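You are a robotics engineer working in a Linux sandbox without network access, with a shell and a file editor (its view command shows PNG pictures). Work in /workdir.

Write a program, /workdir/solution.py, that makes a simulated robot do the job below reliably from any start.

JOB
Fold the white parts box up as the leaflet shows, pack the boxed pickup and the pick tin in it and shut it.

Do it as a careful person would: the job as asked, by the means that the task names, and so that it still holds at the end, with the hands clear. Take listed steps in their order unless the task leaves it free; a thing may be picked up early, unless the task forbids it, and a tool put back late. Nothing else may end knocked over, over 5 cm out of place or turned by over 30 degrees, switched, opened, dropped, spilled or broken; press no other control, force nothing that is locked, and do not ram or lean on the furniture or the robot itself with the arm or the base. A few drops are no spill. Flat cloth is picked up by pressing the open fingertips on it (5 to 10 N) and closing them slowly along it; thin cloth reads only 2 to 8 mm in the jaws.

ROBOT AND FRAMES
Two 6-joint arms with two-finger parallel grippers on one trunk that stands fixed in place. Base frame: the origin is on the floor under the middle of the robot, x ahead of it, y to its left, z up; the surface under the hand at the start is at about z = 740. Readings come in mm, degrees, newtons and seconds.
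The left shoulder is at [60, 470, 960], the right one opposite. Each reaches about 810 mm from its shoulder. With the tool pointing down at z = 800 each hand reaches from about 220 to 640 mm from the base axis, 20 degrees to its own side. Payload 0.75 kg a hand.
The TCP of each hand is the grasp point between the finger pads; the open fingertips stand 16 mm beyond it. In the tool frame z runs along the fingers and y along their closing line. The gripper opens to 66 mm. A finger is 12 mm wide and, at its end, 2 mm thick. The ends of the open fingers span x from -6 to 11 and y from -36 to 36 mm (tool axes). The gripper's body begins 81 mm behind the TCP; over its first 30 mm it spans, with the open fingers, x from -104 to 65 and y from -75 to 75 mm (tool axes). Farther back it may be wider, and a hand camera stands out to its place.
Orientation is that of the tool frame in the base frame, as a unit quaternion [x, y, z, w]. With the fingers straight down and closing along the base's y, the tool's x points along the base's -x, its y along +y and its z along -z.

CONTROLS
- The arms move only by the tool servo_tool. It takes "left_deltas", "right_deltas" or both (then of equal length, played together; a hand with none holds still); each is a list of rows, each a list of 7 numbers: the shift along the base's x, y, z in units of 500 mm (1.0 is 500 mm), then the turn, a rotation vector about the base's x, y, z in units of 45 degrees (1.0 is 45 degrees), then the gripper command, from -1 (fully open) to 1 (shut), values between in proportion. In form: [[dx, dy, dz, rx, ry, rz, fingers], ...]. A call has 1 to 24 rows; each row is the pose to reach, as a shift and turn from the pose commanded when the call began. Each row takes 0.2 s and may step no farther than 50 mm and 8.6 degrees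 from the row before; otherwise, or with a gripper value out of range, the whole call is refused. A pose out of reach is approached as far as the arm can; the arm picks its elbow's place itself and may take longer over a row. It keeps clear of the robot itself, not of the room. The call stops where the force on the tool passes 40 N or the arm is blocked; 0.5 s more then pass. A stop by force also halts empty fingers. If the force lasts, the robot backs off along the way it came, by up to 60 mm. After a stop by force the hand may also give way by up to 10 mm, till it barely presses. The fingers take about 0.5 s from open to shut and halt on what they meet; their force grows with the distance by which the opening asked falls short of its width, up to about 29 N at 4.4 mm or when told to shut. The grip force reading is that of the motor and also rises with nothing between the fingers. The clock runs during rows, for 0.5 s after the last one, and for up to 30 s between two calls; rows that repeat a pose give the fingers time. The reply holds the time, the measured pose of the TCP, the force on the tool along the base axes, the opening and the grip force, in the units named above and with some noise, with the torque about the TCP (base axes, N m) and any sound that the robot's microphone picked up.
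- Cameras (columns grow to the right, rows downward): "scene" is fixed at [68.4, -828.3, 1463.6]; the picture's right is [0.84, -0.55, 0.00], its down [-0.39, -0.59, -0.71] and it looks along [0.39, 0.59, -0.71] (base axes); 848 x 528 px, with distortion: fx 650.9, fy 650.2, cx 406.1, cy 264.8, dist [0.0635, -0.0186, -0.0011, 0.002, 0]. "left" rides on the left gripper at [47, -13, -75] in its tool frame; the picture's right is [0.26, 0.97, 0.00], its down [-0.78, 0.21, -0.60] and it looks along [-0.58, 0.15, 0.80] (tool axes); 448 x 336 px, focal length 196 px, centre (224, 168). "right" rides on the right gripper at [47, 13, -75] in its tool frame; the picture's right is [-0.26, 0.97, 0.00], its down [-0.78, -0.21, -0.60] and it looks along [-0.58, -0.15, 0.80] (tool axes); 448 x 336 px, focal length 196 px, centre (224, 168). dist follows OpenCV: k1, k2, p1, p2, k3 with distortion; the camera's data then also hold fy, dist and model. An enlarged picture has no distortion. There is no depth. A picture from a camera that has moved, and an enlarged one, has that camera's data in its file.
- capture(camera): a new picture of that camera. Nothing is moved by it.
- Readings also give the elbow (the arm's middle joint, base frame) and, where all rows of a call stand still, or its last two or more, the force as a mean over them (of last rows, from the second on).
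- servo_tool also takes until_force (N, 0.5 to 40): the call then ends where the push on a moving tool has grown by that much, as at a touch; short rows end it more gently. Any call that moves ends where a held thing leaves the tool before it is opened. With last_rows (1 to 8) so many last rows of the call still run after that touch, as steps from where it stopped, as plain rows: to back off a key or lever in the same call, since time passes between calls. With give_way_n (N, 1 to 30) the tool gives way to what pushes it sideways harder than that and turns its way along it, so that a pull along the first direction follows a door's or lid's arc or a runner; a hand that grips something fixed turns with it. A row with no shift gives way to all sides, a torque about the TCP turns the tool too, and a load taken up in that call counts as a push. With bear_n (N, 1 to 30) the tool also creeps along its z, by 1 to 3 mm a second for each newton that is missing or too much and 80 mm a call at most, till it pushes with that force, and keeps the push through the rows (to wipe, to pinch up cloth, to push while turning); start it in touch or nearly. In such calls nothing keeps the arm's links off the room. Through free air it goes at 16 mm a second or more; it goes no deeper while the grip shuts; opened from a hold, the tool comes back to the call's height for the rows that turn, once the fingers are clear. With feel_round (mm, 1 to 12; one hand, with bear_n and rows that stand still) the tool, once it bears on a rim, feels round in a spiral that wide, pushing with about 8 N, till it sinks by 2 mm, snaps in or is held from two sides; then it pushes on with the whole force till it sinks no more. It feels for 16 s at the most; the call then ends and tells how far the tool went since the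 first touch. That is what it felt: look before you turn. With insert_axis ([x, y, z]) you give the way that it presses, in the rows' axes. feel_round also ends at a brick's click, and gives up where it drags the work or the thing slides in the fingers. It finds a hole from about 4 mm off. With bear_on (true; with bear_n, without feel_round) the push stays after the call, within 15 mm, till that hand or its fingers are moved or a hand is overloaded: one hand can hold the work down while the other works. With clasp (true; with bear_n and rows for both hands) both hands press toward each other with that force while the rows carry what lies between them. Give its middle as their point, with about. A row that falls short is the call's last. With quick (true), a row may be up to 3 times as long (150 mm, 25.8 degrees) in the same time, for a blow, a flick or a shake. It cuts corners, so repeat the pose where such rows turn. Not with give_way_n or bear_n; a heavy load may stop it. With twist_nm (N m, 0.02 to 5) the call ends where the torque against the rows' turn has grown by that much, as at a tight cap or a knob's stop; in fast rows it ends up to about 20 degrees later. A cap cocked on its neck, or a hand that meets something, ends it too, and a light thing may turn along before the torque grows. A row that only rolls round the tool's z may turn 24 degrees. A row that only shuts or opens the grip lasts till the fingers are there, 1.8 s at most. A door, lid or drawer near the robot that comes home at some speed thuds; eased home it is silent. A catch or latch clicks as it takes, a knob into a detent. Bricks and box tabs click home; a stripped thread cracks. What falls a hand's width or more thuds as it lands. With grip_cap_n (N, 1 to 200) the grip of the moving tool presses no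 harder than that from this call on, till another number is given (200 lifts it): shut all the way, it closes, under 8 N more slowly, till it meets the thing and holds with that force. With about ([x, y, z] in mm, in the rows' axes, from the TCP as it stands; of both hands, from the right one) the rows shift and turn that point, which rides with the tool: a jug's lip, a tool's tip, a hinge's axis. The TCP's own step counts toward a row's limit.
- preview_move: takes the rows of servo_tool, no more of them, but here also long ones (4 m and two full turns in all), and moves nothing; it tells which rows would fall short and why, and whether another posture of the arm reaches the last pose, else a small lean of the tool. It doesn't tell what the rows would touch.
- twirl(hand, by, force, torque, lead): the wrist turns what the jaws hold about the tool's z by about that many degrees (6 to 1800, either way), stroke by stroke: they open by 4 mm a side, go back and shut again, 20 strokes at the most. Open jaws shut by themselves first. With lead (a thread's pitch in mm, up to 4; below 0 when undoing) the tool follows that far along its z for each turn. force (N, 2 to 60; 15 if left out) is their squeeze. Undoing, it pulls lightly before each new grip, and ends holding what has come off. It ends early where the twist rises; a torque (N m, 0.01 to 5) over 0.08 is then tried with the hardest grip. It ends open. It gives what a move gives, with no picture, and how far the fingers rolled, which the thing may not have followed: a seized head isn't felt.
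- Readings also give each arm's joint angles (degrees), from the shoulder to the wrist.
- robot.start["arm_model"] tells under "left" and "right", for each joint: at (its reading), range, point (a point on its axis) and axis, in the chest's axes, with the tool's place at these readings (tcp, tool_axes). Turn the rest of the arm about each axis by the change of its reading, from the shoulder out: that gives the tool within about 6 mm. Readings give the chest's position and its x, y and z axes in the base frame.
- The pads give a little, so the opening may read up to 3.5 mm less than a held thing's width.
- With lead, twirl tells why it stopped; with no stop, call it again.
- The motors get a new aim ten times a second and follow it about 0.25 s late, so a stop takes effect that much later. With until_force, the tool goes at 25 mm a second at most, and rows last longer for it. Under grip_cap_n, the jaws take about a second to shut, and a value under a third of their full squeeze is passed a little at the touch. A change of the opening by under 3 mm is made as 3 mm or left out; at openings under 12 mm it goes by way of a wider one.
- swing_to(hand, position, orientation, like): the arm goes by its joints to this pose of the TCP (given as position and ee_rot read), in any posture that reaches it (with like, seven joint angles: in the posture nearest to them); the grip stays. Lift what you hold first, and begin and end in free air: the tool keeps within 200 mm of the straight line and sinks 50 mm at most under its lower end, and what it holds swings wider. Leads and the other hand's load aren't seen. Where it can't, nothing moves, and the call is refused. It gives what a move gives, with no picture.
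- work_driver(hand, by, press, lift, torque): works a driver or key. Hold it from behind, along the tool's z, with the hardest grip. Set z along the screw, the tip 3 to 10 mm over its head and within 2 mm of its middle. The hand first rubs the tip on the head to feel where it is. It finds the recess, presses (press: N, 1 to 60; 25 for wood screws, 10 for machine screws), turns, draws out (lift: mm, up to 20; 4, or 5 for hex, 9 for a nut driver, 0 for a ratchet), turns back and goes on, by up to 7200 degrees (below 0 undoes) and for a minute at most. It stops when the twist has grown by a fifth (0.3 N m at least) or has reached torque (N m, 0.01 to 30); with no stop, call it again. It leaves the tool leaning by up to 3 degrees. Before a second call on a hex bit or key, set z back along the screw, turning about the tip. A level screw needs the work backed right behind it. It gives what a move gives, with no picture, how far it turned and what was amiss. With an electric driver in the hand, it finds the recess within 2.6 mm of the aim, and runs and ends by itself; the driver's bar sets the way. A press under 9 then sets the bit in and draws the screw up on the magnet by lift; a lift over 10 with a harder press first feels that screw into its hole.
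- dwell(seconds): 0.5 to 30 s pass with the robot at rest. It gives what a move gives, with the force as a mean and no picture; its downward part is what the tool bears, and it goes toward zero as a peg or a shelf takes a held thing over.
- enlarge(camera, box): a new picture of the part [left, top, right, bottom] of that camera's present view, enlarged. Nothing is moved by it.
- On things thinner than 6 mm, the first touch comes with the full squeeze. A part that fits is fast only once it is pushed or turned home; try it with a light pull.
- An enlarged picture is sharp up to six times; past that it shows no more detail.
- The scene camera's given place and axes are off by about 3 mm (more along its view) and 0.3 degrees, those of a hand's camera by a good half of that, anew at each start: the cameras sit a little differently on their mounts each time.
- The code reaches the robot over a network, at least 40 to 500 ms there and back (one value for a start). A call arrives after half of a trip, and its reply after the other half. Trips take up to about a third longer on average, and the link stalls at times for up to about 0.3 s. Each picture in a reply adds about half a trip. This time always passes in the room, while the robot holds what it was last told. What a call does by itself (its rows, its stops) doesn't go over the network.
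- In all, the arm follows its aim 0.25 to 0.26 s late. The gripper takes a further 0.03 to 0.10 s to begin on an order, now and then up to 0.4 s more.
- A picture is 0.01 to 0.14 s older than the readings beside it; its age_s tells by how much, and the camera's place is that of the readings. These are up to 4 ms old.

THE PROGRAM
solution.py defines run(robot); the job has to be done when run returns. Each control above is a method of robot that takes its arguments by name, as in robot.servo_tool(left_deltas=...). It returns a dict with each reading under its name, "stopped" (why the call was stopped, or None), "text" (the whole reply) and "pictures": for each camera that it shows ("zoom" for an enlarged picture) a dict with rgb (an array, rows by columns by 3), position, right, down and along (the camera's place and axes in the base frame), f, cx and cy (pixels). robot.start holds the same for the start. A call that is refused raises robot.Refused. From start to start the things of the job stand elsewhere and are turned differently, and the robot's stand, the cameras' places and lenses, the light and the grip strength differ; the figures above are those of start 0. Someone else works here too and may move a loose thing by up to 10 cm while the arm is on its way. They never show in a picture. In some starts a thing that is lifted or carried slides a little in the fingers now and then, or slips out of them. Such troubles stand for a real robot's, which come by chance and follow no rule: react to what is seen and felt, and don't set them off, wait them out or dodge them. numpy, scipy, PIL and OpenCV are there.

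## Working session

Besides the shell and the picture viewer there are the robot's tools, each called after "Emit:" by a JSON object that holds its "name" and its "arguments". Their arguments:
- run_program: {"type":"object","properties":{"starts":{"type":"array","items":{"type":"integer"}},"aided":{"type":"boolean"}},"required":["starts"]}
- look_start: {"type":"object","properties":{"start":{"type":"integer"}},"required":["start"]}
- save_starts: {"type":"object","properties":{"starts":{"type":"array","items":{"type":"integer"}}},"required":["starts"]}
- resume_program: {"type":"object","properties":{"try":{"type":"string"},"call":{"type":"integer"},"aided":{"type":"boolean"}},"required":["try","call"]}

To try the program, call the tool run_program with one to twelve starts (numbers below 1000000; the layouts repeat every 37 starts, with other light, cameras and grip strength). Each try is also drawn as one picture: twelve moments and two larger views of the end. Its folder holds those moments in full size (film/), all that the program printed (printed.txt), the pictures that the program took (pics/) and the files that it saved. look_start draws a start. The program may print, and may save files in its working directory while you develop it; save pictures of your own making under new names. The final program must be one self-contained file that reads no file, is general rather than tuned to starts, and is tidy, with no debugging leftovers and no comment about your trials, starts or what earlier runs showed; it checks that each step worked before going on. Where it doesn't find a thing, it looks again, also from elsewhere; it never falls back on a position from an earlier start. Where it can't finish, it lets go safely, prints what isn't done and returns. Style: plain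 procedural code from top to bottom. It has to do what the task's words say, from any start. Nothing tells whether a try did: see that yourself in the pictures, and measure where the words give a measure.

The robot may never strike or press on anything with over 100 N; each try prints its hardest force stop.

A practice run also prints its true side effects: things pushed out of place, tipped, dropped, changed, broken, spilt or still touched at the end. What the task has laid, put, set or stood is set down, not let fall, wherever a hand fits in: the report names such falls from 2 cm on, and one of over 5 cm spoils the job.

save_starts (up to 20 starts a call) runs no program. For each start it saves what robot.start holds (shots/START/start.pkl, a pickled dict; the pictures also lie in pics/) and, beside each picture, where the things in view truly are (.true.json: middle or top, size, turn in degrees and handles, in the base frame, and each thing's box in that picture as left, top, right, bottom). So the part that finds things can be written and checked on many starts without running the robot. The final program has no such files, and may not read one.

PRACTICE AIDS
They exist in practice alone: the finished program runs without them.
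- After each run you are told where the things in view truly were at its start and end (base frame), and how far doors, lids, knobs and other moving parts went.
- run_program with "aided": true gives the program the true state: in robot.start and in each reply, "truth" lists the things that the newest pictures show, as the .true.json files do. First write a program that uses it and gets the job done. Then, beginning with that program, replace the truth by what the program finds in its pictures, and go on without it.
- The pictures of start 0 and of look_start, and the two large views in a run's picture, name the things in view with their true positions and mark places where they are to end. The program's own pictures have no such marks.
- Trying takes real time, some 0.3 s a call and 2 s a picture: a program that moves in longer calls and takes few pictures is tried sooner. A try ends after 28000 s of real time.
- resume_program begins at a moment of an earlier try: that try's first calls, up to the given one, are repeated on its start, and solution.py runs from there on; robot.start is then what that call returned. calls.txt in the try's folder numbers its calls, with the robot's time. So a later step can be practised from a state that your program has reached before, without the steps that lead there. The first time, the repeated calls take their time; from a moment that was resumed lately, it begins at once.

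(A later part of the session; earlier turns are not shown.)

```bash
cd /workdir && cat src/c_room.py src/d_move.py
```

```text
# ---------------------------------------------------------------- seeing the room

CELL = 3.
PLAN = np.stack(np.broadcast_arrays(np.arange(120, 780, CELL)[:, None], np.arange(-720, 600, CELL), BENCH), -1)


def cells(points):
    """Row and column in the plan of the bench."""
    index = np.round((np.asarray(points)[..., :2] - PLAN[0, 0, :2]) / CELL).astype(int)
    return tuple(np.moveaxis(np.clip(index, 0, np.array(PLAN.shape[:2]) - 1), -1, 0))


def disc(radius):
    return cv2.getStructuringElement(cv2.MORPH_ELLIPSE, (2 * radius + 1,) * 2)


def from_above(picture, image):
    return sample(cv2.GaussianBlur(np.float32(image), (0, 0), .7), np.clip(project(picture, PLAN), -9, 9999))


def onto_bench(eye, points, level=BENCH):
    """Where the rays from an eye through some points meet a level."""
    return eye + (points - eye) * (eye[2] - level) / (eye[2] - points[..., 2:])


def search(picture):
    """Likely places (x, y, turn) of the blank, as it is now folded, anywhere on the bench. Directions are complex
    numbers here; squared, they match edges whichever side is the brighter."""
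    slope = np.tensordot([1, 1j], np.gradient(cv2.GaussianBlur(from_above(picture, picture['grey']), (0, 0), 1)), 1)
    slope *= cv2.erode(from_above(picture, picture['free']), disc(1)) / np.maximum(np.abs(slope), .02)
    eye, _, frames = view_of(picture, MEAN)
    place, along, out, face = [column[outlined(eye, frames)] for column in edge_points(eye, frames)]
    at, ahead, outside = [onto_bench(eye, place + step, 0) @ [1, 1j, 0] for step in (0, along, out)]
    normal = np.exp(1j * np.angle(1j * (ahead - at)))
    normal *= np.where(((outside - at) / normal).real > 0, -1, 1)
    spins, scores = np.arange(-180, 180, 2), []
    for spin in np.exp(1j * np.radians(spins)):
        index = tuple(np.clip(np.round(part(at * spin) / CELL).astype(int) + 130, 0, 260) for part in (np.real, np.imag))
        scores.append(0)
        for power, weight in ((1, face[:, 2] > .8), (2, 1)):
            pattern = np.zeros((261, 261), complex)
            np.add.at(pattern, index, weight * (normal * spin) ** power)
            scores[-1] += sum(cv2.filter2D(np.float32(part(slope ** power)), -1, np.float32(part(pattern)),
                                           borderType=cv2.BORDER_CONSTANT) for part in (np.real, np.imag))
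    best, spins, found = np.max(scores, axis=0), spins[np.argmax(scores, axis=0)], []
    for _ in range(12):
        cell = np.unravel_index(best.argmax(), best.shape)
        found.append(np.r_[PLAN[cell][:2], spins[cell]])
        best[np.linalg.norm(PLAN - PLAN[cell], axis=2) < 14] = 0
    return found


def locate(picture, panels):
    """Of the likely places of the blank in a picture, take the one that fits best; False if none fits well."""
    before, spread, fits = MEAN.copy(), COVARIANCE.copy(), []
    for place in search(picture):
        expect(PLACE, place, [30, 30, 5])
        x, _, shown, good = fit_edges(picture, MEAN, panels, 12)
        fits.append((good.sum() / (len(shown) + 20), x[PLACE]))
    share, place = max(fits, key=lambda fit: fit[0])
    log('  locate', picture['camera'], [(round(float(a), 2), b) for a, b in sorted(fits, key=lambda fit: -fit[0])[:3]])  # DEV
    MEAN[:], COVARIANCE[:] = before, spread
    if share > .55:
        expect(PLACE, place, [30, 30, 5])
    return share > .55


def covered_by(picture, bodies, margin):
    """The cells of the plan that some convex bodies (base frame) hide from a picture's camera."""
    mask = np.zeros(PLAN.shape[:2], np.uint8)
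    for body in bodies:
        cv2.fillConvexPoly(mask, cv2.convexHull(np.int32(cells(onto_bench(camera_pose(picture)[0], body))[::-1]).T), 1)
    return cv2.dilate(mask, disc(int(margin / CELL))) > 0


def panel_corners():
    origin, axes = box_pose()
    return [origin + (np.c_[PANELS[name][3], np.zeros(len(PANELS[name][3]))] @ R.T + shift) @ axes.T
            for name, (R, shift) in panel_frames(MEAN[3:17]).items()]


def distance_from(mask):
    return CELL * cv2.distanceTransform(np.uint8(~mask), cv2.DIST_L2, 5)


def map_room(picture):
    """Note the bench's front edge, how much bare bench each place has round it, and where the leaflet stands."""
    rgb, visible = from_above(picture, picture['rgb']), from_above(picture, picture['free']) > .99
    own = covered_by(picture, panel_corners() + [item_corners(item, PLACES[item]) for item in PLACES], 12)
    middle = (np.abs(PLAN[..., :2] - [440, -50]) < [110, 380]).all(2)
    rgb = (rgb + 5) / (np.median(rgb[middle & visible & ~own], axis=0) + 5)
    shade = rgb.mean(2)
    smooth = np.linalg.norm(np.gradient(np.log(cv2.GaussianBlur(shade, (0, 0), .8))), axis=0) < .035
    plain = cv2.morphologyEx(np.uint8(visible & smooth & (np.ptp(rgb, axis=2) < .12 * shade) & ~own), cv2.MORPH_OPEN, disc(2))
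    count, labels = cv2.connectedComponents(plain, connectivity=4)
    patches = [labels == k for k in range(1, count)]
    patches = [patch for patch in patches if patch.sum() > 300 and .75 < np.median(shade[patch]) < 1.13]
    bare = np.any([patch for patch in patches if PLAN[patch][:, 0].max() > 330 and PLAN[patch][:, 0].min() < 520], axis=0)
    NOW['edge'] = PLAN[np.argmax(bare.sum(1) > 25), 0, 0] - 2 * CELL
    NOW['room'] = distance_from(~(bare | own & (PLAN[..., 0] > NOW['edge'])))
    bright = np.uint8(~np.any(patches, axis=0) & ~own & (shade > .9) & (PLAN[..., 0] > 480))
    bright = cv2.morphologyEx(cv2.morphologyEx(bright, cv2.MORPH_CLOSE, disc(2)), cv2.MORPH_OPEN, disc(6))
    behind = np.zeros_like(bright)
    for outline in cv2.findContours(bright, cv2.RETR_EXTERNAL, cv2.CHAIN_APPROX_SIMPLE)[0]:
        if cv2.contourArea(outline) > 1000:
            cv2.fillConvexPoly(behind, cv2.convexHull(outline), 1)
    NOW['leaflet'] = np.minimum(distance_from(behind > 0), 999) - distance_from(behind == 0)
    show_room(picture, bare, behind > 0)  # DEV


# ---------------------------------------------------------------- seeing the things to pack

ITEMS = {       # colour channel, height, width in the jaws, outline
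    'pickup': (2, 21., 45., [(47.5 * a, 22.5 * b) for a in (1, -1) for b in (1, -1)]),
    'tin': (0, 19., 50., [(25 * cos(a), 25 * sin(a)) for a in range(0, 360, 12)])}
PLACES = {}     # x, y, turn and the height of what it stands on, base frame
COMPASS = np.array([(cos(a), sin(a)) for a in range(0, 360, 8)])


def item_corners(item, place):
    _, height, _, outline = ITEMS[item]
    return np.array([(*at, z) for at in outline for z in (0, height)]) @ turn(0, 0, place[2]).T + place[[0, 1, 3]]


def coloured(picture, channel, least):
    """Mask of the pixels that are blue (2) or red (0) by at least some share, whatever the colour of the light."""
    rgb = cv2.GaussianBlur(np.float32(picture['rgb']), (0, 0), .7 if least > .1 else 1.2)
    light = np.median(rgb[picture['grey'] > .45], axis=0)
    rgb *= 128 / light
    own, green, other = rgb[..., channel], rgb[..., 1], rgb[..., 2 - channel]
    mask = (own - np.maximum(green, other) > 5 + least * own) & (green - other < (1.2 if channel else .45) * (own - green))
    return cv2.morphologyEx(np.uint8(mask), cv2.MORPH_CLOSE, disc(2))


def hulls_in(mask):
    """Convex outlines of a mask's larger patches, singly and in groups, since glare may split a thing."""
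    patches = [patch for patch in cv2.findContours(mask, cv2.RETR_EXTERNAL, cv2.CHAIN_APPROX_NONE)[0] if cv2.contourArea(patch) > 25]
    patches = sorted(patches, key=cv2.contourArea, reverse=True)
    groups = [[patch] for patch in patches] + [group for count in (2, 3) for group in itertools.combinations(patches[:5], count)]
    hulls = [(cv2.convexHull(np.vstack(group)), sum(map(cv2.contourArea, group))) for group in groups]
    return [np.float64(hull[:, 0]) for hull, area in hulls if 120 < cv2.contourArea(hull) < 6 * area]


def fit_item(picture, item, outline):
    """The place at which an item fills an outline of pixels, and the mean miss in mm; None if it cannot."""
    eye, R = camera_pose(picture)
    height = ITEMS[item][1]
    ray = R @ [*((outline.mean(0) - [picture['cx'], picture['cy']]) / picture['f']), 1]
    if ray[2] > -.2:
        return None
    middle = onto_bench(eye, eye + ray, BENCH + height)
    origin, axes = box_pose()
    level = BENCH + 2 * HALF_CARD * (np.abs((middle - origin) @ axes)[:2] < 80).all()
    scale = (middle - eye) @ R[:, 2] / picture['f']
    reach = outline @ COMPASS.T
    clear = sample(picture['open'], (outline[reach.argmax(0)] + 3 * COMPASS)[None])[0] > .99

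    def misses(x):
        model = project(picture, item_corners(item, np.r_[x[:3], level])) @ COMPASS.T
        return np.r_[((model.max(0) + x[3] - reach.max(0)) * scale)[clear], 2 * x[3]]

    if clear.mean() < .55:
        return None
    fit = min((least_squares(misses, [*middle[:2], spin, 0], loss='soft_l1', max_nfev=25)
               for spin in ((0, 60, 120) if item == 'pickup' else (0,))), key=lambda fit: fit.cost)
    return np.r_[fit.x[:3], level], np.abs(fit.fun).mean()


def see_item(picture, item):
    """Find an item in a picture, by ever paler colours till it fits well, and note its place."""
    fits = []
    for least in (.14, .08, .04, .01):
        if not any(miss < .8 for _, miss in fits):
            found = [fit_item(picture, item, hull) for hull in hulls_in(coloured(picture, ITEMS[item][0], least))]
            fits += [fit for fit in found if fit and fit[1] < 2.2 and fit[0][0] > 200 and abs(fit[0][1]) < 450]
    fits.sort(key=lambda fit: fit[1])
    show_item(picture, item, fits[:2])  # DEV
    if fits:
        PLACES[item] = fits[0][0]
    return bool(fits)

# ---------------------------------------------------------------- moving the soft arms
# Each joint is a spring with dry friction. A plan is a list of true joint angles, joint torques
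# to bear on the work and openings; the command leads the plan by what spring and friction take.

STIFFNESS = np.radians([64, 240, 227, 20, 37, 10])     # N m a degree
DOWN = turn(0, 180, 0)
FULL = 66.
NO_PUSH = np.zeros(3)
ARMS = {}


def joints(hand):
    """True joint angles by the last readings."""
    return inverse(hand, *read_pose(NOW['reply'], hand)) + MEAN[ERRORS[hand][:6]]


def opening(hand):
    return NOW['reply'][hand + '_gripper_width']


def tip_of(gap=0, finger=0):
    """Tool coordinates of the inner edge of one fingertip (+1 or -1), or of the middle (0)."""
    return np.array([2.5, finger * gap / 2, 16])


def tool_in_box(hand, tip):
    """Where a point of the tool is, and the tool's axes, in the box frame."""
    (p, R), (origin, axes) = forward(hand, joints(hand))[:2], box_pose()
    return (p + R @ tip - origin) @ axes, axes.T @ R


def sag_and_friction(hand, q, torque):
    """Degrees that the joints hang back under the arm's weight, and that their friction takes."""
    points = forward(hand, q)[3]
    elbow, wrist = (points[2:4] - SHOULDER[hand]) @ [cos(q[0]), sin(q[0]), 0]
    weight = np.array([0, .016 * wrist, .012 * (wrist - elbow), 0, 0, 0])
    load = np.abs(weight - torque) * [0, 1, 1, 0, 0, 0]
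    return weight * .12, np.array([.09, .12, .1, .1, .2, .2]) + .1 * load


def adopt(hand):
    """Go on from where the arm is."""
    ARMS[hand].update(q=joints(hand), torque=np.zeros(6), way=np.zeros(6))


def settle(hand):
    """At the start and after a stop, the robot's own command is what keeps the arm where it is."""
    q = inverse(hand, *read_pose(NOW['reply'], hand))
    ARMS[hand]['command'] = forward(hand, q - sag_and_friction(hand, q, 0)[0] - ARMS[hand]['sag'])[:2]
    adopt(hand)


def solve(hand, point, R, tip):
    """Joint angles that put a point of the tool at a point of the box frame; None if there are none."""
    origin, axes = box_pose()
    q = inverse(hand, origin + axes @ (point - R @ tip), axes @ R)
    return q if q is not None and (q > JOINT_LOW).all() and (q < JOINT_HIGH).all() else None


def step_at(hand, point, R, tip, gap, push=NO_PUSH, twist=NO_PUSH):
    """One step of a plan; push (N) and twist (N m) are what the tool puts on the work there."""
    q = solve(hand, np.asarray(point, float), R, tip)
    if q is None:
        raise Failed(f'the {hand} hand cannot reach its work')
    p, tool, joint_axes, points = forward(hand, q)
    axes = box_pose()[1]
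    torque = np.cross(joint_axes, p + tool @ tip - points) @ (axes @ push) / 1000 + joint_axes @ (axes @ twist)
    return q, torque, gap


def line(hand, point, R, tip, gap, push=NO_PUSH, pace=10., after=None, least=1):
    """Plan a straight move of a point of the tool, at pace mm a row."""
    q, torque, _ = after[-1] if after else (ARMS[hand]['q'], ARMS[hand]['torque'], None)
    (p, R0), (origin, axes) = forward(hand, q)[:2], box_pose()
    start, R0 = (p + R0 @ tip - origin) @ axes, axes.T @ R0
    spin = turn_of(R @ R0.T)
    last = step_at(hand, point, R, tip, gap, np.asarray(push, float))
    count = int(np.ceil(max(1, least, np.linalg.norm(point - start) / pace, np.linalg.norm(spin) / 6,
                            np.abs((last[1] - torque) / STIFFNESS).max() / 1.5)))
    plan = list(after or [])
    for part in np.arange(1, count + 1) / count:
        q = step_at(hand, start + part * (point - start), turn(part * spin) @ R0, tip, gap)[0]
        plan.append((q, torque + part * (last[1] - torque), gap))
    return plan


def through(hand, poses, pace=7.):
    """Plan a move through poses (point, R, tip, gap, push), with the opening changing evenly on the way."""
    plan, before = [], ARMS[hand]['gap']
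    for point, R, tip, gap, push in poses:
        done = len(plan)
        plan = line(hand, point, R, tip, gap, push, pace=pace, after=plan, least=abs(gap - before) / pace)
        gaps = np.linspace(before, gap, len(plan) - done + 1)[1:]
        plan[done:], before = [(q, torque, gap) for (q, torque, _), gap in zip(plan[done:], gaps)], gap
    return plan


def arc(hand, goal, gap, after=None):
    """Plan a move by the joints through free air."""
    q = after[-1][0] if after else ARMS[hand]['q']
    count = int(np.ceil(max(1, np.abs((goal - q) / [4, 4, 5, 7, 7, 7]).max())))
    return list(after or []) + [(q + part * (goal - q), np.zeros(6), gap) for part in np.arange(1, count + 1) / count]


def rows_of(hand, plan):
    """Commanded poses for a plan, in small enough steps; the quicker fingers get theirs a row later."""
    arm, rows = ARMS[hand], []
    p0, R0 = arm['command']
    for q, torque, gap in plan:
        arm['way'] = np.clip(arm['way'] + (q - arm['q'] + (torque - arm['torque']) / STIFFNESS) / .15, -1, 1)
        sag, friction = sag_and_friction(hand, q, torque)
        lead = torque / STIFFNESS + friction * arm['way'] - sag - arm['sag']
        p, R = forward(hand, q - MEAN[ERRORS[hand][:6]] + lead)[:2]
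        spin = turn_of(R @ R0.T)
        count = int(max(np.linalg.norm(p - p0) / 49, np.linalg.norm(spin) / 8.5)) + 1
        rows += [(p0 + part * (p - p0), turn(part * spin) @ R0, arm['gap']) for part in np.arange(1, count + 1) / count]
        p0, R0 = p, R
        arm.update(q=q, torque=torque, gap=gap)
    return rows + [(p0, R0, arm['gap'])]


def play(plans, **limits):
    """Play the hands' plans together; False if the robot stopped them."""
    rows = {hand: rows_of(hand, plan) for hand, plan in plans.items()}
    count = max(map(len, rows.values()))
    for first in range(0, count, 24):
        deltas = {}
        for hand, own in rows.items():
            p0, R0 = ARMS[hand]['command']
            part = (own + own[-1:] * count)[first:min(first + 24, count)]
            deltas[hand + '_deltas'] = [[*map(float, (p - p0) / 500), *map(float, turn_of(R @ R0.T) / 45),
                                         float(np.clip(1 - 2 * gap / FULL, -1, 1))] for p, R, gap in part]
            ARMS[hand]['command'] = part[-1][:2]
        NOW['reply'] = NOW['robot'].servo_tool(**deltas, **limits)
        note(NOW['reply'])  # DEV
        NOW['clicks'] += NOW['reply']['text'].count('click')
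        if NOW['reply']['stopped'] or 'out of reach' in NOW['reply']['text']:
            for hand in rows:
                settle(hand)
            return False
    return True


def follow(hand, poses, pace=7., **limits):
    """Move through poses one call at a time, going on where a panel slips off a finger."""
    slipped = False
    for pose in poses:
        for _ in range(3):
            if play({hand: through(hand, [pose], pace)}, **limits):
                if slipped:
                    learn_sag(hand)
                slipped = False
                break
            if 'left the tool' not in str(NOW['reply']['stopped']):
                raise Failed(f'the {hand} hand was stopped')
            slipped = True
        rep('    .', hand, pose[2])  # DEV


def learn_sag(hand):
    """In free air, put the miss of the last move down to the arm's sag."""
    arm = ARMS[hand]
    miss = joints(hand) - arm['q']
    if np.abs(miss + arm['sag']).max() > 5:
        arm['sag'] = np.zeros(6)
        settle(hand)
    else:
        arm.update(sag=arm['sag'] + miss, q=arm['q'] + miss)


def start_up(robot):
    NOW.update(robot=robot, reply=robot.start, mount={}, clicks=0)
    for hand in HANDS:
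        (p, R), (eye, axes) = read_pose(robot.start, hand), camera_axes(robot.start['pictures'][hand])
        NOW['mount'][hand] = ((eye - p) @ R, R.T @ axes)
        ARMS[hand] = dict(sag=np.zeros(6), gap=opening(hand))
        settle(hand)
    NOW['overview'] = prepare(robot.start['pictures']['scene'], 'scene')
```

```bash
cd /workdir && cat src/e_plan.py src/h_lid.py
```

```text
# ---------------------------------------------------------------- choosing poses

ROBOT_PLATE = (178., 850.)      # the robot's own base plate reaches to this x and this z
HAND_SHAPE = np.array(          # balls round the gripper, tool frame: x, y, z, radius
    [(0, y, z, 24) for y in (-54, -27, 0, 27, 54) for z in (-100, -125)]
    + [(0, 0, z, 38) for z in (-140, -170, -200)]
    + [(-85, 0, -110, 32), (-85, 0, -135, 32), (-50, 0, -130, 22), (50, 0, -80, 26)], float)
FRONTWARD = np.array([0., 1., 0.])
SIDEWAYS = [(abs(sideways) / 3, (finger, sideways)) for finger in (1, -1) for sideways in range(-30, 31, 10)]


def leaning(out, finger, lean=0., sideways=0.):
    """Tool axes that close along out, with one finger away from it and the hand leaning toward it."""
    upright = np.array([np.cross(finger * out, UP), -finger * out, -UP]).T
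    return turn(lean * np.cross(UP, out)) @ turn(sideways * out) @ upright


def hand_balls(hand, q, gap):
    """Middles (base frame) and radii of balls round the hand and forearm, then round the fingers."""
    p, R, _, points = forward(hand, q)
    fingers = [(0, side * (gap / 2 + .2 * back), 16 - back, 4 + .3 * back) for side in (1, -1) for back in (10, 35, 60)]
    shape = np.vstack([HAND_SHAPE, fingers])
    forearm = np.linspace(points[3], points[2], 7)[1:]
    return np.vstack([forearm, p + shape[:, :3] @ R.T]), np.r_[np.full(6, 34.), shape[:, 3]]


def arm_balls(hand, fingers_only):
    """Middles and radii of balls that fill a whole arm as it stands, or its fingers."""
    q = joints(hand)
    p, R, _, points = forward(hand, q)
    fingers = np.array([(0, side * (opening(hand) / 2 + .2 * back), 16 - back, 4 + .3 * back)
                        for side in (1, -1) for back in range(5, 65, 7)])
    balls = [(p + fingers[:, :3] @ R.T, fingers[:, 3])]
    if not fingers_only:
        bend = SHOULDER[hand] + turn(0, 0, q[0]) @ turn(0, q[1], 0) @ (UPPER_ARM * UP)
        balls += [hand_balls(hand, q, opening(hand)), (np.linspace(points[2], points[3], 13), np.full(13, 40)),
                  (np.linspace(SHOULDER[hand], bend, 13), np.full(13, 45)), (SHOULDER[hand] - [0 * UP, 90 * UP], [85, 95])]
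    return [np.concatenate(column) for column in zip(*balls)]


def card_distance(points, frames):
    """Distance of points of the box frame from the nearest panel."""
    nearest = np.full(len(points), np.inf)
    for name, (R, shift) in frames.items():
        own, poly = (points - shift) @ R, np.array(PANELS[name][3])
        beside = np.maximum(np.maximum(poly.min(0) - own[:, :2], own[:, :2] - poly.max(0)), 0)
        nearest = np.minimum(nearest, np.sqrt((beside ** 2).sum(1) + own[:, 2] ** 2))
    return nearest


def clearance(hand, q, gap, frames):
    """How far a hand keeps from the other, the robot's plate, the card and the leaflet, which leans back."""
    balls, radii = hand_balls(hand, q, gap)
    other = HANDS[hand == 'left']
    others, other_radii = hand_balls(other, ARMS[other]['q'], ARMS[other]['gap'])
    apart = (np.linalg.norm(balls[:, None] - others, axis=2) - radii[:, None] - other_radii).min() - 10
    as_read = hand_balls(hand, q - MEAN[ERRORS[hand][:6]], gap)[0]
    plate = np.linalg.norm(np.maximum(np.minimum(balls, as_read)[:, [0, 2]] - ROBOT_PLATE, 0), axis=1)
    body = in_box(balls[:-6])
    card = np.minimum(card_distance(body, frames), body[:, 2]) - radii[:-6]
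    leaflet = np.maximum(NOW['leaflet'][cells(balls)] + .25 * (balls[:, 2] - BENCH), balls[:, 2] - BENCH - 280)
    return min(apart, (plate - radii).min(), card.min() + 5, (leaflet - radii).min())


def ease(hand, q, gap, frames):
    """How far a pose keeps from the joints' limits and from all around it, roughly in mm."""
    if q is None:
        return -99.
    limits = min(2 * (67 - q[1]), q[2] - 28, q[4] - 10, 2 * (122 - q[4]), 110 - abs(q[3]), 172 - abs(q[5]))
    return limits if limits < 0 else min(limits, clearance(hand, q, gap, frames))


def easiest(hand, options, poses_of, frames=None):
    """Of (cost, option) pairs, the margin and option whose poses (point, R, tip, gap) are easiest for the arm."""
    frames, best = frames or panel_frames(MEAN[3:17]), (-np.inf, -99., None)
    for cost, option in sorted(options, key=lambda pair: pair[0]):
        if 25 - cost > best[0]:
            margin = min(25, *(ease(hand, solve(hand, *pose[:3]), pose[3], frames) for pose in poses_of(option)))
            score = margin - cost - 100 * (margin < 0)
            best = max(best, (score, margin, option), key=lambda entry: entry[0])
    return best[1:]


def choose(hand, options, poses_of, frames=None):
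    margin, option = easiest(hand, options, poses_of, frames)
    log(f'  choose {hand} margin {margin:.0f}', option if len(str(option)) < 30 else '')  # DEV
    if margin < 0:
        raise Failed(f'the {hand} hand has no room for its work')
    return option


def homeward(hand, point):
    return unit((in_box(SHOULDER[hand]) - point) * [1, 1, 0])


def postures(hand, point, yaws=range(-180, 180, 30)):
    """Tool axes, with a cost, that point down or lean back toward the hand's own shoulder."""
    axis = np.cross(UP, homeward(hand, point))
    return [(lean / 6 + abs(off) / 30 + abs(yaw) / 180, turn(lean * turn(0, 0, off) @ axis) @ turn(0, 0, yaw) @ DOWN)
            for lean in (0, 12, 24, 36, 48) for off in ((0, -35, 35) if lean else (0,)) for yaw in yaws]


# ---------------------------------------------------------------- getting about

def above(hand, point, R, tip, height):
    """The point at some height over another, drawn in toward the shoulder as far as the arm needs."""
    for back in range(0, 200, 10):
        top = np.r_[point[:2], max(point[2], height)] + back * homeward(hand, point)
        q = solve(hand, top, R, tip)
        if q is not None and q[2] > 24:
            return top
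    raise Failed(f'the {hand} hand cannot get over its work')


def rise(hand, height):
    """Plan a move straight up, if the fingertips are lower than a height."""
    point, R = tool_in_box(hand, tip_of())
    if ARMS[hand]['torque'].any():
        adopt(hand)
    if point[2] > height - 10:
        return []
    return line(hand, above(hand, point, R, tip_of(), height), R, tip_of(), ARMS[hand]['gap'], pace=25)


def flight(hand, goal, gap, height):
    """Plan the lowest clear way to the joint angles that goal gives for a height."""
    frames, ways = panel_frames(MEAN[3:17]), []
    for extra in (0, 40, 80, 130, 190):
        start = rise(hand, height + extra)
        plan = arc(hand, goal(height + extra), gap, start)
        ways.append((min(clearance(hand, q, gap, frames) for q, _, _ in plan[len(start):]), plan))
        if ways[-1][0] > 3:
            break
    if len(ways) > 1: log('  flight', hand, [round(w[0]) for w in ways])  # DEV
    return max(ways, key=lambda way: way[0])[1]


def glide(hand, plan, most=99.):
    """Move through free air, to end no farther than so many mm off."""
    if not play({hand: plan}):
        raise Failed(f'the {hand} hand was stopped on its way')
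    miss = np.linalg.norm(forward(hand, joints(hand))[0] - forward(hand, plan[-1][0])[0])
    if most < 99 and miss > 5: log(f'   glide miss {miss:.1f}')  # DEV
    if miss > most:
        raise Failed(f'the {hand} hand meets something on its way')
    learn_sag(hand)


def fly(hand, point, R, tip, gap, height=95., check=False):
    """Go to a pose in free air, over anything lower than a height; check has the hand look before it sinks."""
    glide(hand, flight(hand, lambda height: solve(hand, above(hand, point, R, tip, height), R, tip), gap, height))
    if check:
        watch(hand)
    top = above(hand, point, R, tip, min(height, point[2] + 50))
    plan = line(hand, top, R, tip, gap, pace=25) if tool_in_box(hand, tip)[0][2] > top[2] + 10 else []
    if np.linalg.norm(tool_in_box(hand, tip)[0] - point) > 5 or plan:
        glide(hand, line(hand, point, R, tip, gap, pace=20, after=plan), 11)


def choose_parking(hand):
    """Turn the resting arm as far outward as it takes to clear the scene camera's view of the bench."""
    eye, scored = camera_pose(NOW['overview'])[0], []
    for outward in range(0, 121, 20):
        spin = turn(0, 0, outward * np.sign(SHOULDER[hand][1]))
        q = inverse(hand, SHOULDER[hand] + spin @ [240, 0, -10], spin @ DOWN)
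        p, _, _, points = forward(hand, q)
        arm = np.vstack([np.linspace(a, b, 8) for a, b in zip(points[1:4], [points[2], points[3], p])])
        inside = ([300, 500] - np.abs(onto_bench(eye, arm)[:, :2] - [430, -30])).min(1)
        scored.append((inside.clip(0, 100).sum() + outward, outward, q))
    ARMS[hand]['parked'] = min(scored)[2]


def park(*hands, height=110.):
    for hand in hands:
        if np.abs(ARMS[hand]['q'] - ARMS[hand]['parked']).max() > 6:
            glide(hand, flight(hand, lambda _: ARMS[hand]['parked'], FULL, height))


def lowest_tip(R):
    """The corner of the closed fingertips that meets a level face first."""
    return tip_of() - np.clip(R[2] * [40, 14, 0], [-6, -2, 0], [6, 2, 0])


def touch_down(hand, point, R, tip, gap, force, approach=16 * UP):
    """Set a point of the tool on the work from above and press on it."""
    fly(hand, point + approach, R, tip, gap, check=True)
    glide(hand, line(hand, point + 6 * UP, R, tip, gap, pace=4))
    plan = line(hand, point, R, tip, gap, pace=3)
    if not play({hand: line(hand, point, R, tip, gap, push=-force * UP, after=plan)}):
        raise Failed(f'the {hand} hand was stopped as it pressed')


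def holds(hand, spots):
    """Ways to press on some spots of the blank, given best first, with the hand leaning to its own side."""
    origin, axes = box_pose()
    return [(4 * rank + abs(lean - 24) / 6 + abs(yaw) / 180,
             (np.r_[spot, 2 * HALF_CARD], turn(0, 0, yaw) @ turn(0, way * lean, 0) @ DOWN))
            for rank, spot in enumerate(spots) if (origin + axes[:, :2] @ spot)[0] > NOW['edge'] + 20
            for yaw in range(-180, 180, 20) for lean in (12, 24, 36, 45) for way in (1, -1)
            if way * sin(yaw + MEAN[2]) * SHOULDER[hand][1] > 250]


def hold_down(hand, spots):
    """Hold the blank on the bench with both fingertips of the open hand."""
    if not ARMS[hand]['torque'].any():
        park(HANDS[hand == 'left'])
        point, R = choose(hand, holds(hand, spots), lambda option: [(*option, tip_of(), FULL)])
        touch_down(hand, point, R, lowest_tip(R), FULL, 14)


def lift_off(*hands):
    """Take the pressure off first, so that nothing is dragged, then rise."""
    plans = {}
    for hand in hands:
        point, R = tool_in_box(hand, tip_of())
        plans[hand] = line(hand, point + 2 * UP, R, tip_of(), ARMS[hand]['gap'])
        plans[hand] = line(hand, point + 12 * UP, R, tip_of(), ARMS[hand]['gap'], after=plans[hand])
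    play(plans)


# ---------------------------------------------------------------- looking

def close_up():
    origin, axes = box_pose()
    return photo('scene', origin + axes @ [0, -70, 0], 230)


def watch(hand):
    """Make sure, from where the hand is, that the blank is where it was."""
    before = MEAN[PLACE].copy()
    if not (look([photo(hand)], 2) or look([close_up()], 6)) or np.abs(MEAN[PLACE] - before).max() > 14:
        raise Failed('the box is not where it was')


def view_from(hand, point, yaw=0., lean=0.):
    """A picture from the hand, held about so with its fingertips at a point; None if it cannot get there."""
    options = [(cost + abs(turn_of(R @ DOWN.T)[2] - yaw) / 10 + abs(np.degrees(np.arccos(-R[2, 2])) - lean) / 2, R)
               for cost, R in postures(hand, point)]
    margin, R = easiest(hand, options, lambda R: [(point, R, tip_of(), FULL)])
    if margin > 0:
        fly(hand, point, R, tip_of(), FULL)
        return photo(hand)


def views(*spots):
    """Pictures of the bench: the scene camera's, then the hands' from high over some spots (hand, x, y)."""
    park(*HANDS)
    yield photo('scene')
    for hand, x, y in spots:
        picture = view_from(hand, in_box([x, y, BENCH + 230]))
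        if picture:
            yield picture
        park(hand)


def find_blank(moved=8., unsure=None):
    """Look for the blank where it should be, then all over the bench."""
    if moved and look([close_up()], moved, unsure):
        return
    for picture in views(('right', 380, -200), ('left', 380, 50), ('right', 380, -350)):
        if locate(picture, sure_panels(unsure or {})) and look([picture], 1, unsure):
            look([close_up()], 3)
            return
    raise Failed('the box is nowhere to be seen')


def arms_hide(creases):
    """Whether the arms stand between the scene camera and some panels."""
    corners = [corners for name, corners in zip(PANELS, panel_corners()) if name in creases]
    return sample(behind_robot(NOW['overview']), project(NOW['overview'], np.vstack(corners))[None]).mean() > .2


def measure(hand, **unsure):
    """See where some creases have come to rest; each is given as (least, likeliest, most)."""
    for crease, (_, likeliest, _) in unsure.items():
        MEAN[FOLD[crease]] = likeliest
    unsure = {crease: (least, most) for crease, (least, _, most) in unsure.items()}
    near = photo(hand)
    if arms_hide(unsure):
        park(hand)
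    if not look([close_up(), near], 6, unsure):
        let_go()
        find_blank(0, unsure)


def calibrate(hand):
    """Find the arm's joint and camera errors from views of the flat blank."""
    side, seen = (1 if hand == 'left' else -1), 0
    for height, v, lean, yaw in ((170, 90, 12, 0), (70, 70, 0, 60), (70, 70, 12, -60), (70, 50, 36, 0), (70, 90, 24, 30)):
        spots = [np.array([u, side * (v + more), height]) for more in (0, 70, 140) for u in (-30., 40.)]
        picture = next(filter(None, (view_from(hand, spot, side * yaw, lean) for spot in spots)), None)
        seen += bool(picture) and look([picture])
    park(hand)
    if seen < 3:
        raise Failed(f'the {hand} hand cannot see the blank')


# ---------------------------------------------------------------- shutting the lid

def hold_front_wall(hand):
    """Both tips of the open fingers press on the top of the front wall, leaning away from the lid's path."""
    point = np.array([0, 77.5, 54.5])
    options = [(abs(lean - 48) / 2, turn(-lean, 0, 0) @ turn(0, 0, yaw) @ DOWN) for lean in (42, 48, 54) for yaw in (90, -90)]
    R = choose(hand, options, lambda R: [(point, R, tip_of(), FULL)], frames_with(back=90, lid=56))
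    touch_down(hand, point, R, lowest_tip(R), FULL, 11)
    follow(hand, [(point, R, lowest_tip(R), FULL, -14 * UP - 2.5 * FRONTWARD)])


def raise_lid(hand):
    """Take the flap by its faces and swing the lid up, far enough for it to stay off the bench."""
    fold, back, lid = angle('flap'), angle('back'), angle('lid')

    def pose(option, part, gap, away=0.):
        swing = back + lid + part * (147 - fold - back - lid)
        axes, shift = frames_with(back=.6 * swing, lid=.4 * swing, flap=fold - 12 * part)['flap']
        R = leaning(-FRONTWARD, option[0], 90 - (swing + fold - 12 * part), option[1])
        return axes @ [0, -303 - away, 0] + shift, R, tip_of(), gap, NO_PUSH

    option = choose(hand, SIDEWAYS, lambda option: [pose(option, part, 30)[:4] for part in (0, .25, .5, .75, 1)])
    fly(hand, *pose(option, 0, 36, 40)[:4], check=True)
    follow(hand, [pose(option, 0, 36), pose(option, 0, 0)], grip_cap_n=14)
    if play({hand: through(hand, [pose(option, part, 0) for part in np.r_[1:7, 5:1:-1] / 6], 10)}):
        play({hand: through(hand, [pose(option, 1 / 3, 40)], 10)})
    point, R = tool_in_box(hand, tip_of())
    play({hand: line(hand, above(hand, point - 70 * R[:, 2], R, tip_of(), 0), R, tip_of(), 40, pace=14)})
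    measure(hand, back=(-2, 25, 50), lid=(-8, 4, 24), flap=(20, fold - 3, fold + 8))


def push_lid_over(hand):
    """One fingertip pushes the lid over from behind, and the other comes to back the rear wall."""
    def pose(option, back, lid, along, force=0., off=0.):
        axes, shift = frames_with(back=back, lid=lid)['lid']
        point = axes @ [0, -134 - along, -HALF_CARD] + shift - off * FRONTWARD
        across, up = point[1] + 83.1, point[2] - 30
        if back < 90:
            lean, gap = 52, np.interp(back, [45, 75], [0, FULL])
        else:
            lean, gap = min(55, np.degrees(np.arctan2(up, across))), min(FULL, np.hypot(up, across))
        return point, leaning(-FRONTWARD, option[0], lean, option[1]), tip_of(gap, option[0]), gap, force * axes[:, 2]

    now = angle('back'), angle('lid')
    stages = [(35, 18, 134, .5), (50, 22, 115, .7), (64, 25, 90, 1), (78, 28, 62, 1.3), (90, 32, 46, 2), (90, 44, 42, 2)]
    stages = [stage for stage in stages if sum(stage[:2]) > sum(now) + 10] + [(90, max(56, now[1]), 42, 2)]
    along = min(138, stages[0][2] + 10)
    stages = [(*now, along, 0, 45), (*now, along, 0, 10)] + stages
    option = choose(hand, SIDEWAYS, lambda option: [pose(option, *stage)[:4] for stage in stages[::2] + stages[-1:]],
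                    frames_with(back=90, lid=90))
    fly(hand, *pose(option, *stages[0])[:4], height=150)
    follow(hand, [pose(option, *stage) for stage in stages[1:]])
    expect([FOLD['back'], FOLD['lid']], [90.5, stages[-1][1] - 4], [1.5, 3])


def tuck_flap(hand):
    """One fingertip bends the flap under and the other bears on the lid; they bring it down and press it home."""
    def tuck(option, lid, flap, along, force=0., off=0.):
        frames = frames_with(back=90, lid=lid, flap=flap)
        axes, shift = frames['flap']
        point = axes @ [0, -287 - along, -HALF_CARD - off] + shift
        corner = axes @ [0, -287, 0] + shift - point
        across, top = unit([0, -1, 1]), -frames['lid'][0][:, 2]
        gap = max(corner @ across + 3, (corner @ top + 2.5) / (across @ top)) if flap > 100 else 34
        return point, leaning(FRONTWARD, option[0], 45, option[1]), tip_of(gap, -option[0]), gap, force * axes[:, 2]

    def press(option, lid, lean, gap, force):
        axes, shift = frames_with(back=90, lid=lid)['lid']
        point = axes @ [0, -270, -HALF_CARD] + shift
        return point, leaning(FRONTWARD, option[0], lean, option[1]), tip_of(gap, option[0]), gap, force * axes[:, 2]

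    option = choose(hand, SIDEWAYS, lambda option: [tuck(option, 54, 108, 28)[:4], tuck(option, 82, 106, 15)[:4],
                                                    press(option, 90, 20, FULL, 0)[:4]])
    lift_off(hand)
    point, R = tuck(option, 54, angle('flap'), 28, 0, 25)[:2]
    way = [(115, 78, tool_in_box(hand, tip_of())[1]), (150, 95, R), (140, point[2] + 10, R)]
    glide(hand, through(hand, [(np.array([0., v, z]), axes, tip_of(), 0, NO_PUSH) for v, z, axes in way], 14))
    measure(hand, lid=(36, angle('lid'), 74), flap=(-10, angle('flap'), 90))
    lid, fold = angle('back') + angle('lid') - 89, angle('flap')
    if lid < 44:
        raise Failed('the lid does not go over')
    follow(hand, [tuck(option, lid, fold, 28, 0, 25)] + [tuck(option, lid, flap, 28, 2) for flap in np.linspace(fold, 108, 4)[1:]])
    follow(hand, [tuck(option, down, 106, along, 2) for down, along in ((62, 27), (70, 25), (76, 21), (82, 15)) if down > lid])
    follow(hand, [press(option, *stage) for stage in ((82, 25, 32, 1), (82, 20, FULL, 1), (86, 20, FULL, 3), (90, 20, FULL, 5))])


def shut():
    bring_to(LID_WORK)
    hold_front_wall('left')
    for _ in range(3):
        if angle('back') + angle('lid') < 20:
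            raise_lid('right')
    if angle('back') + angle('lid') < 20:
        raise Failed('the lid does not come up')
    checkpoint('raised')  # DEV
    push_lid_over('right')
    tuck_flap('left')
    expect([FOLD['back'], FOLD['lid'], FOLD['flap']], [88, 93, 87], 1.5)
    let_go()
    if not look([close_up()], 6, {'lid': (45, 96)}) or angle('back') + angle('lid') < 175:
        raise Failed('the lid does not stay shut')
```

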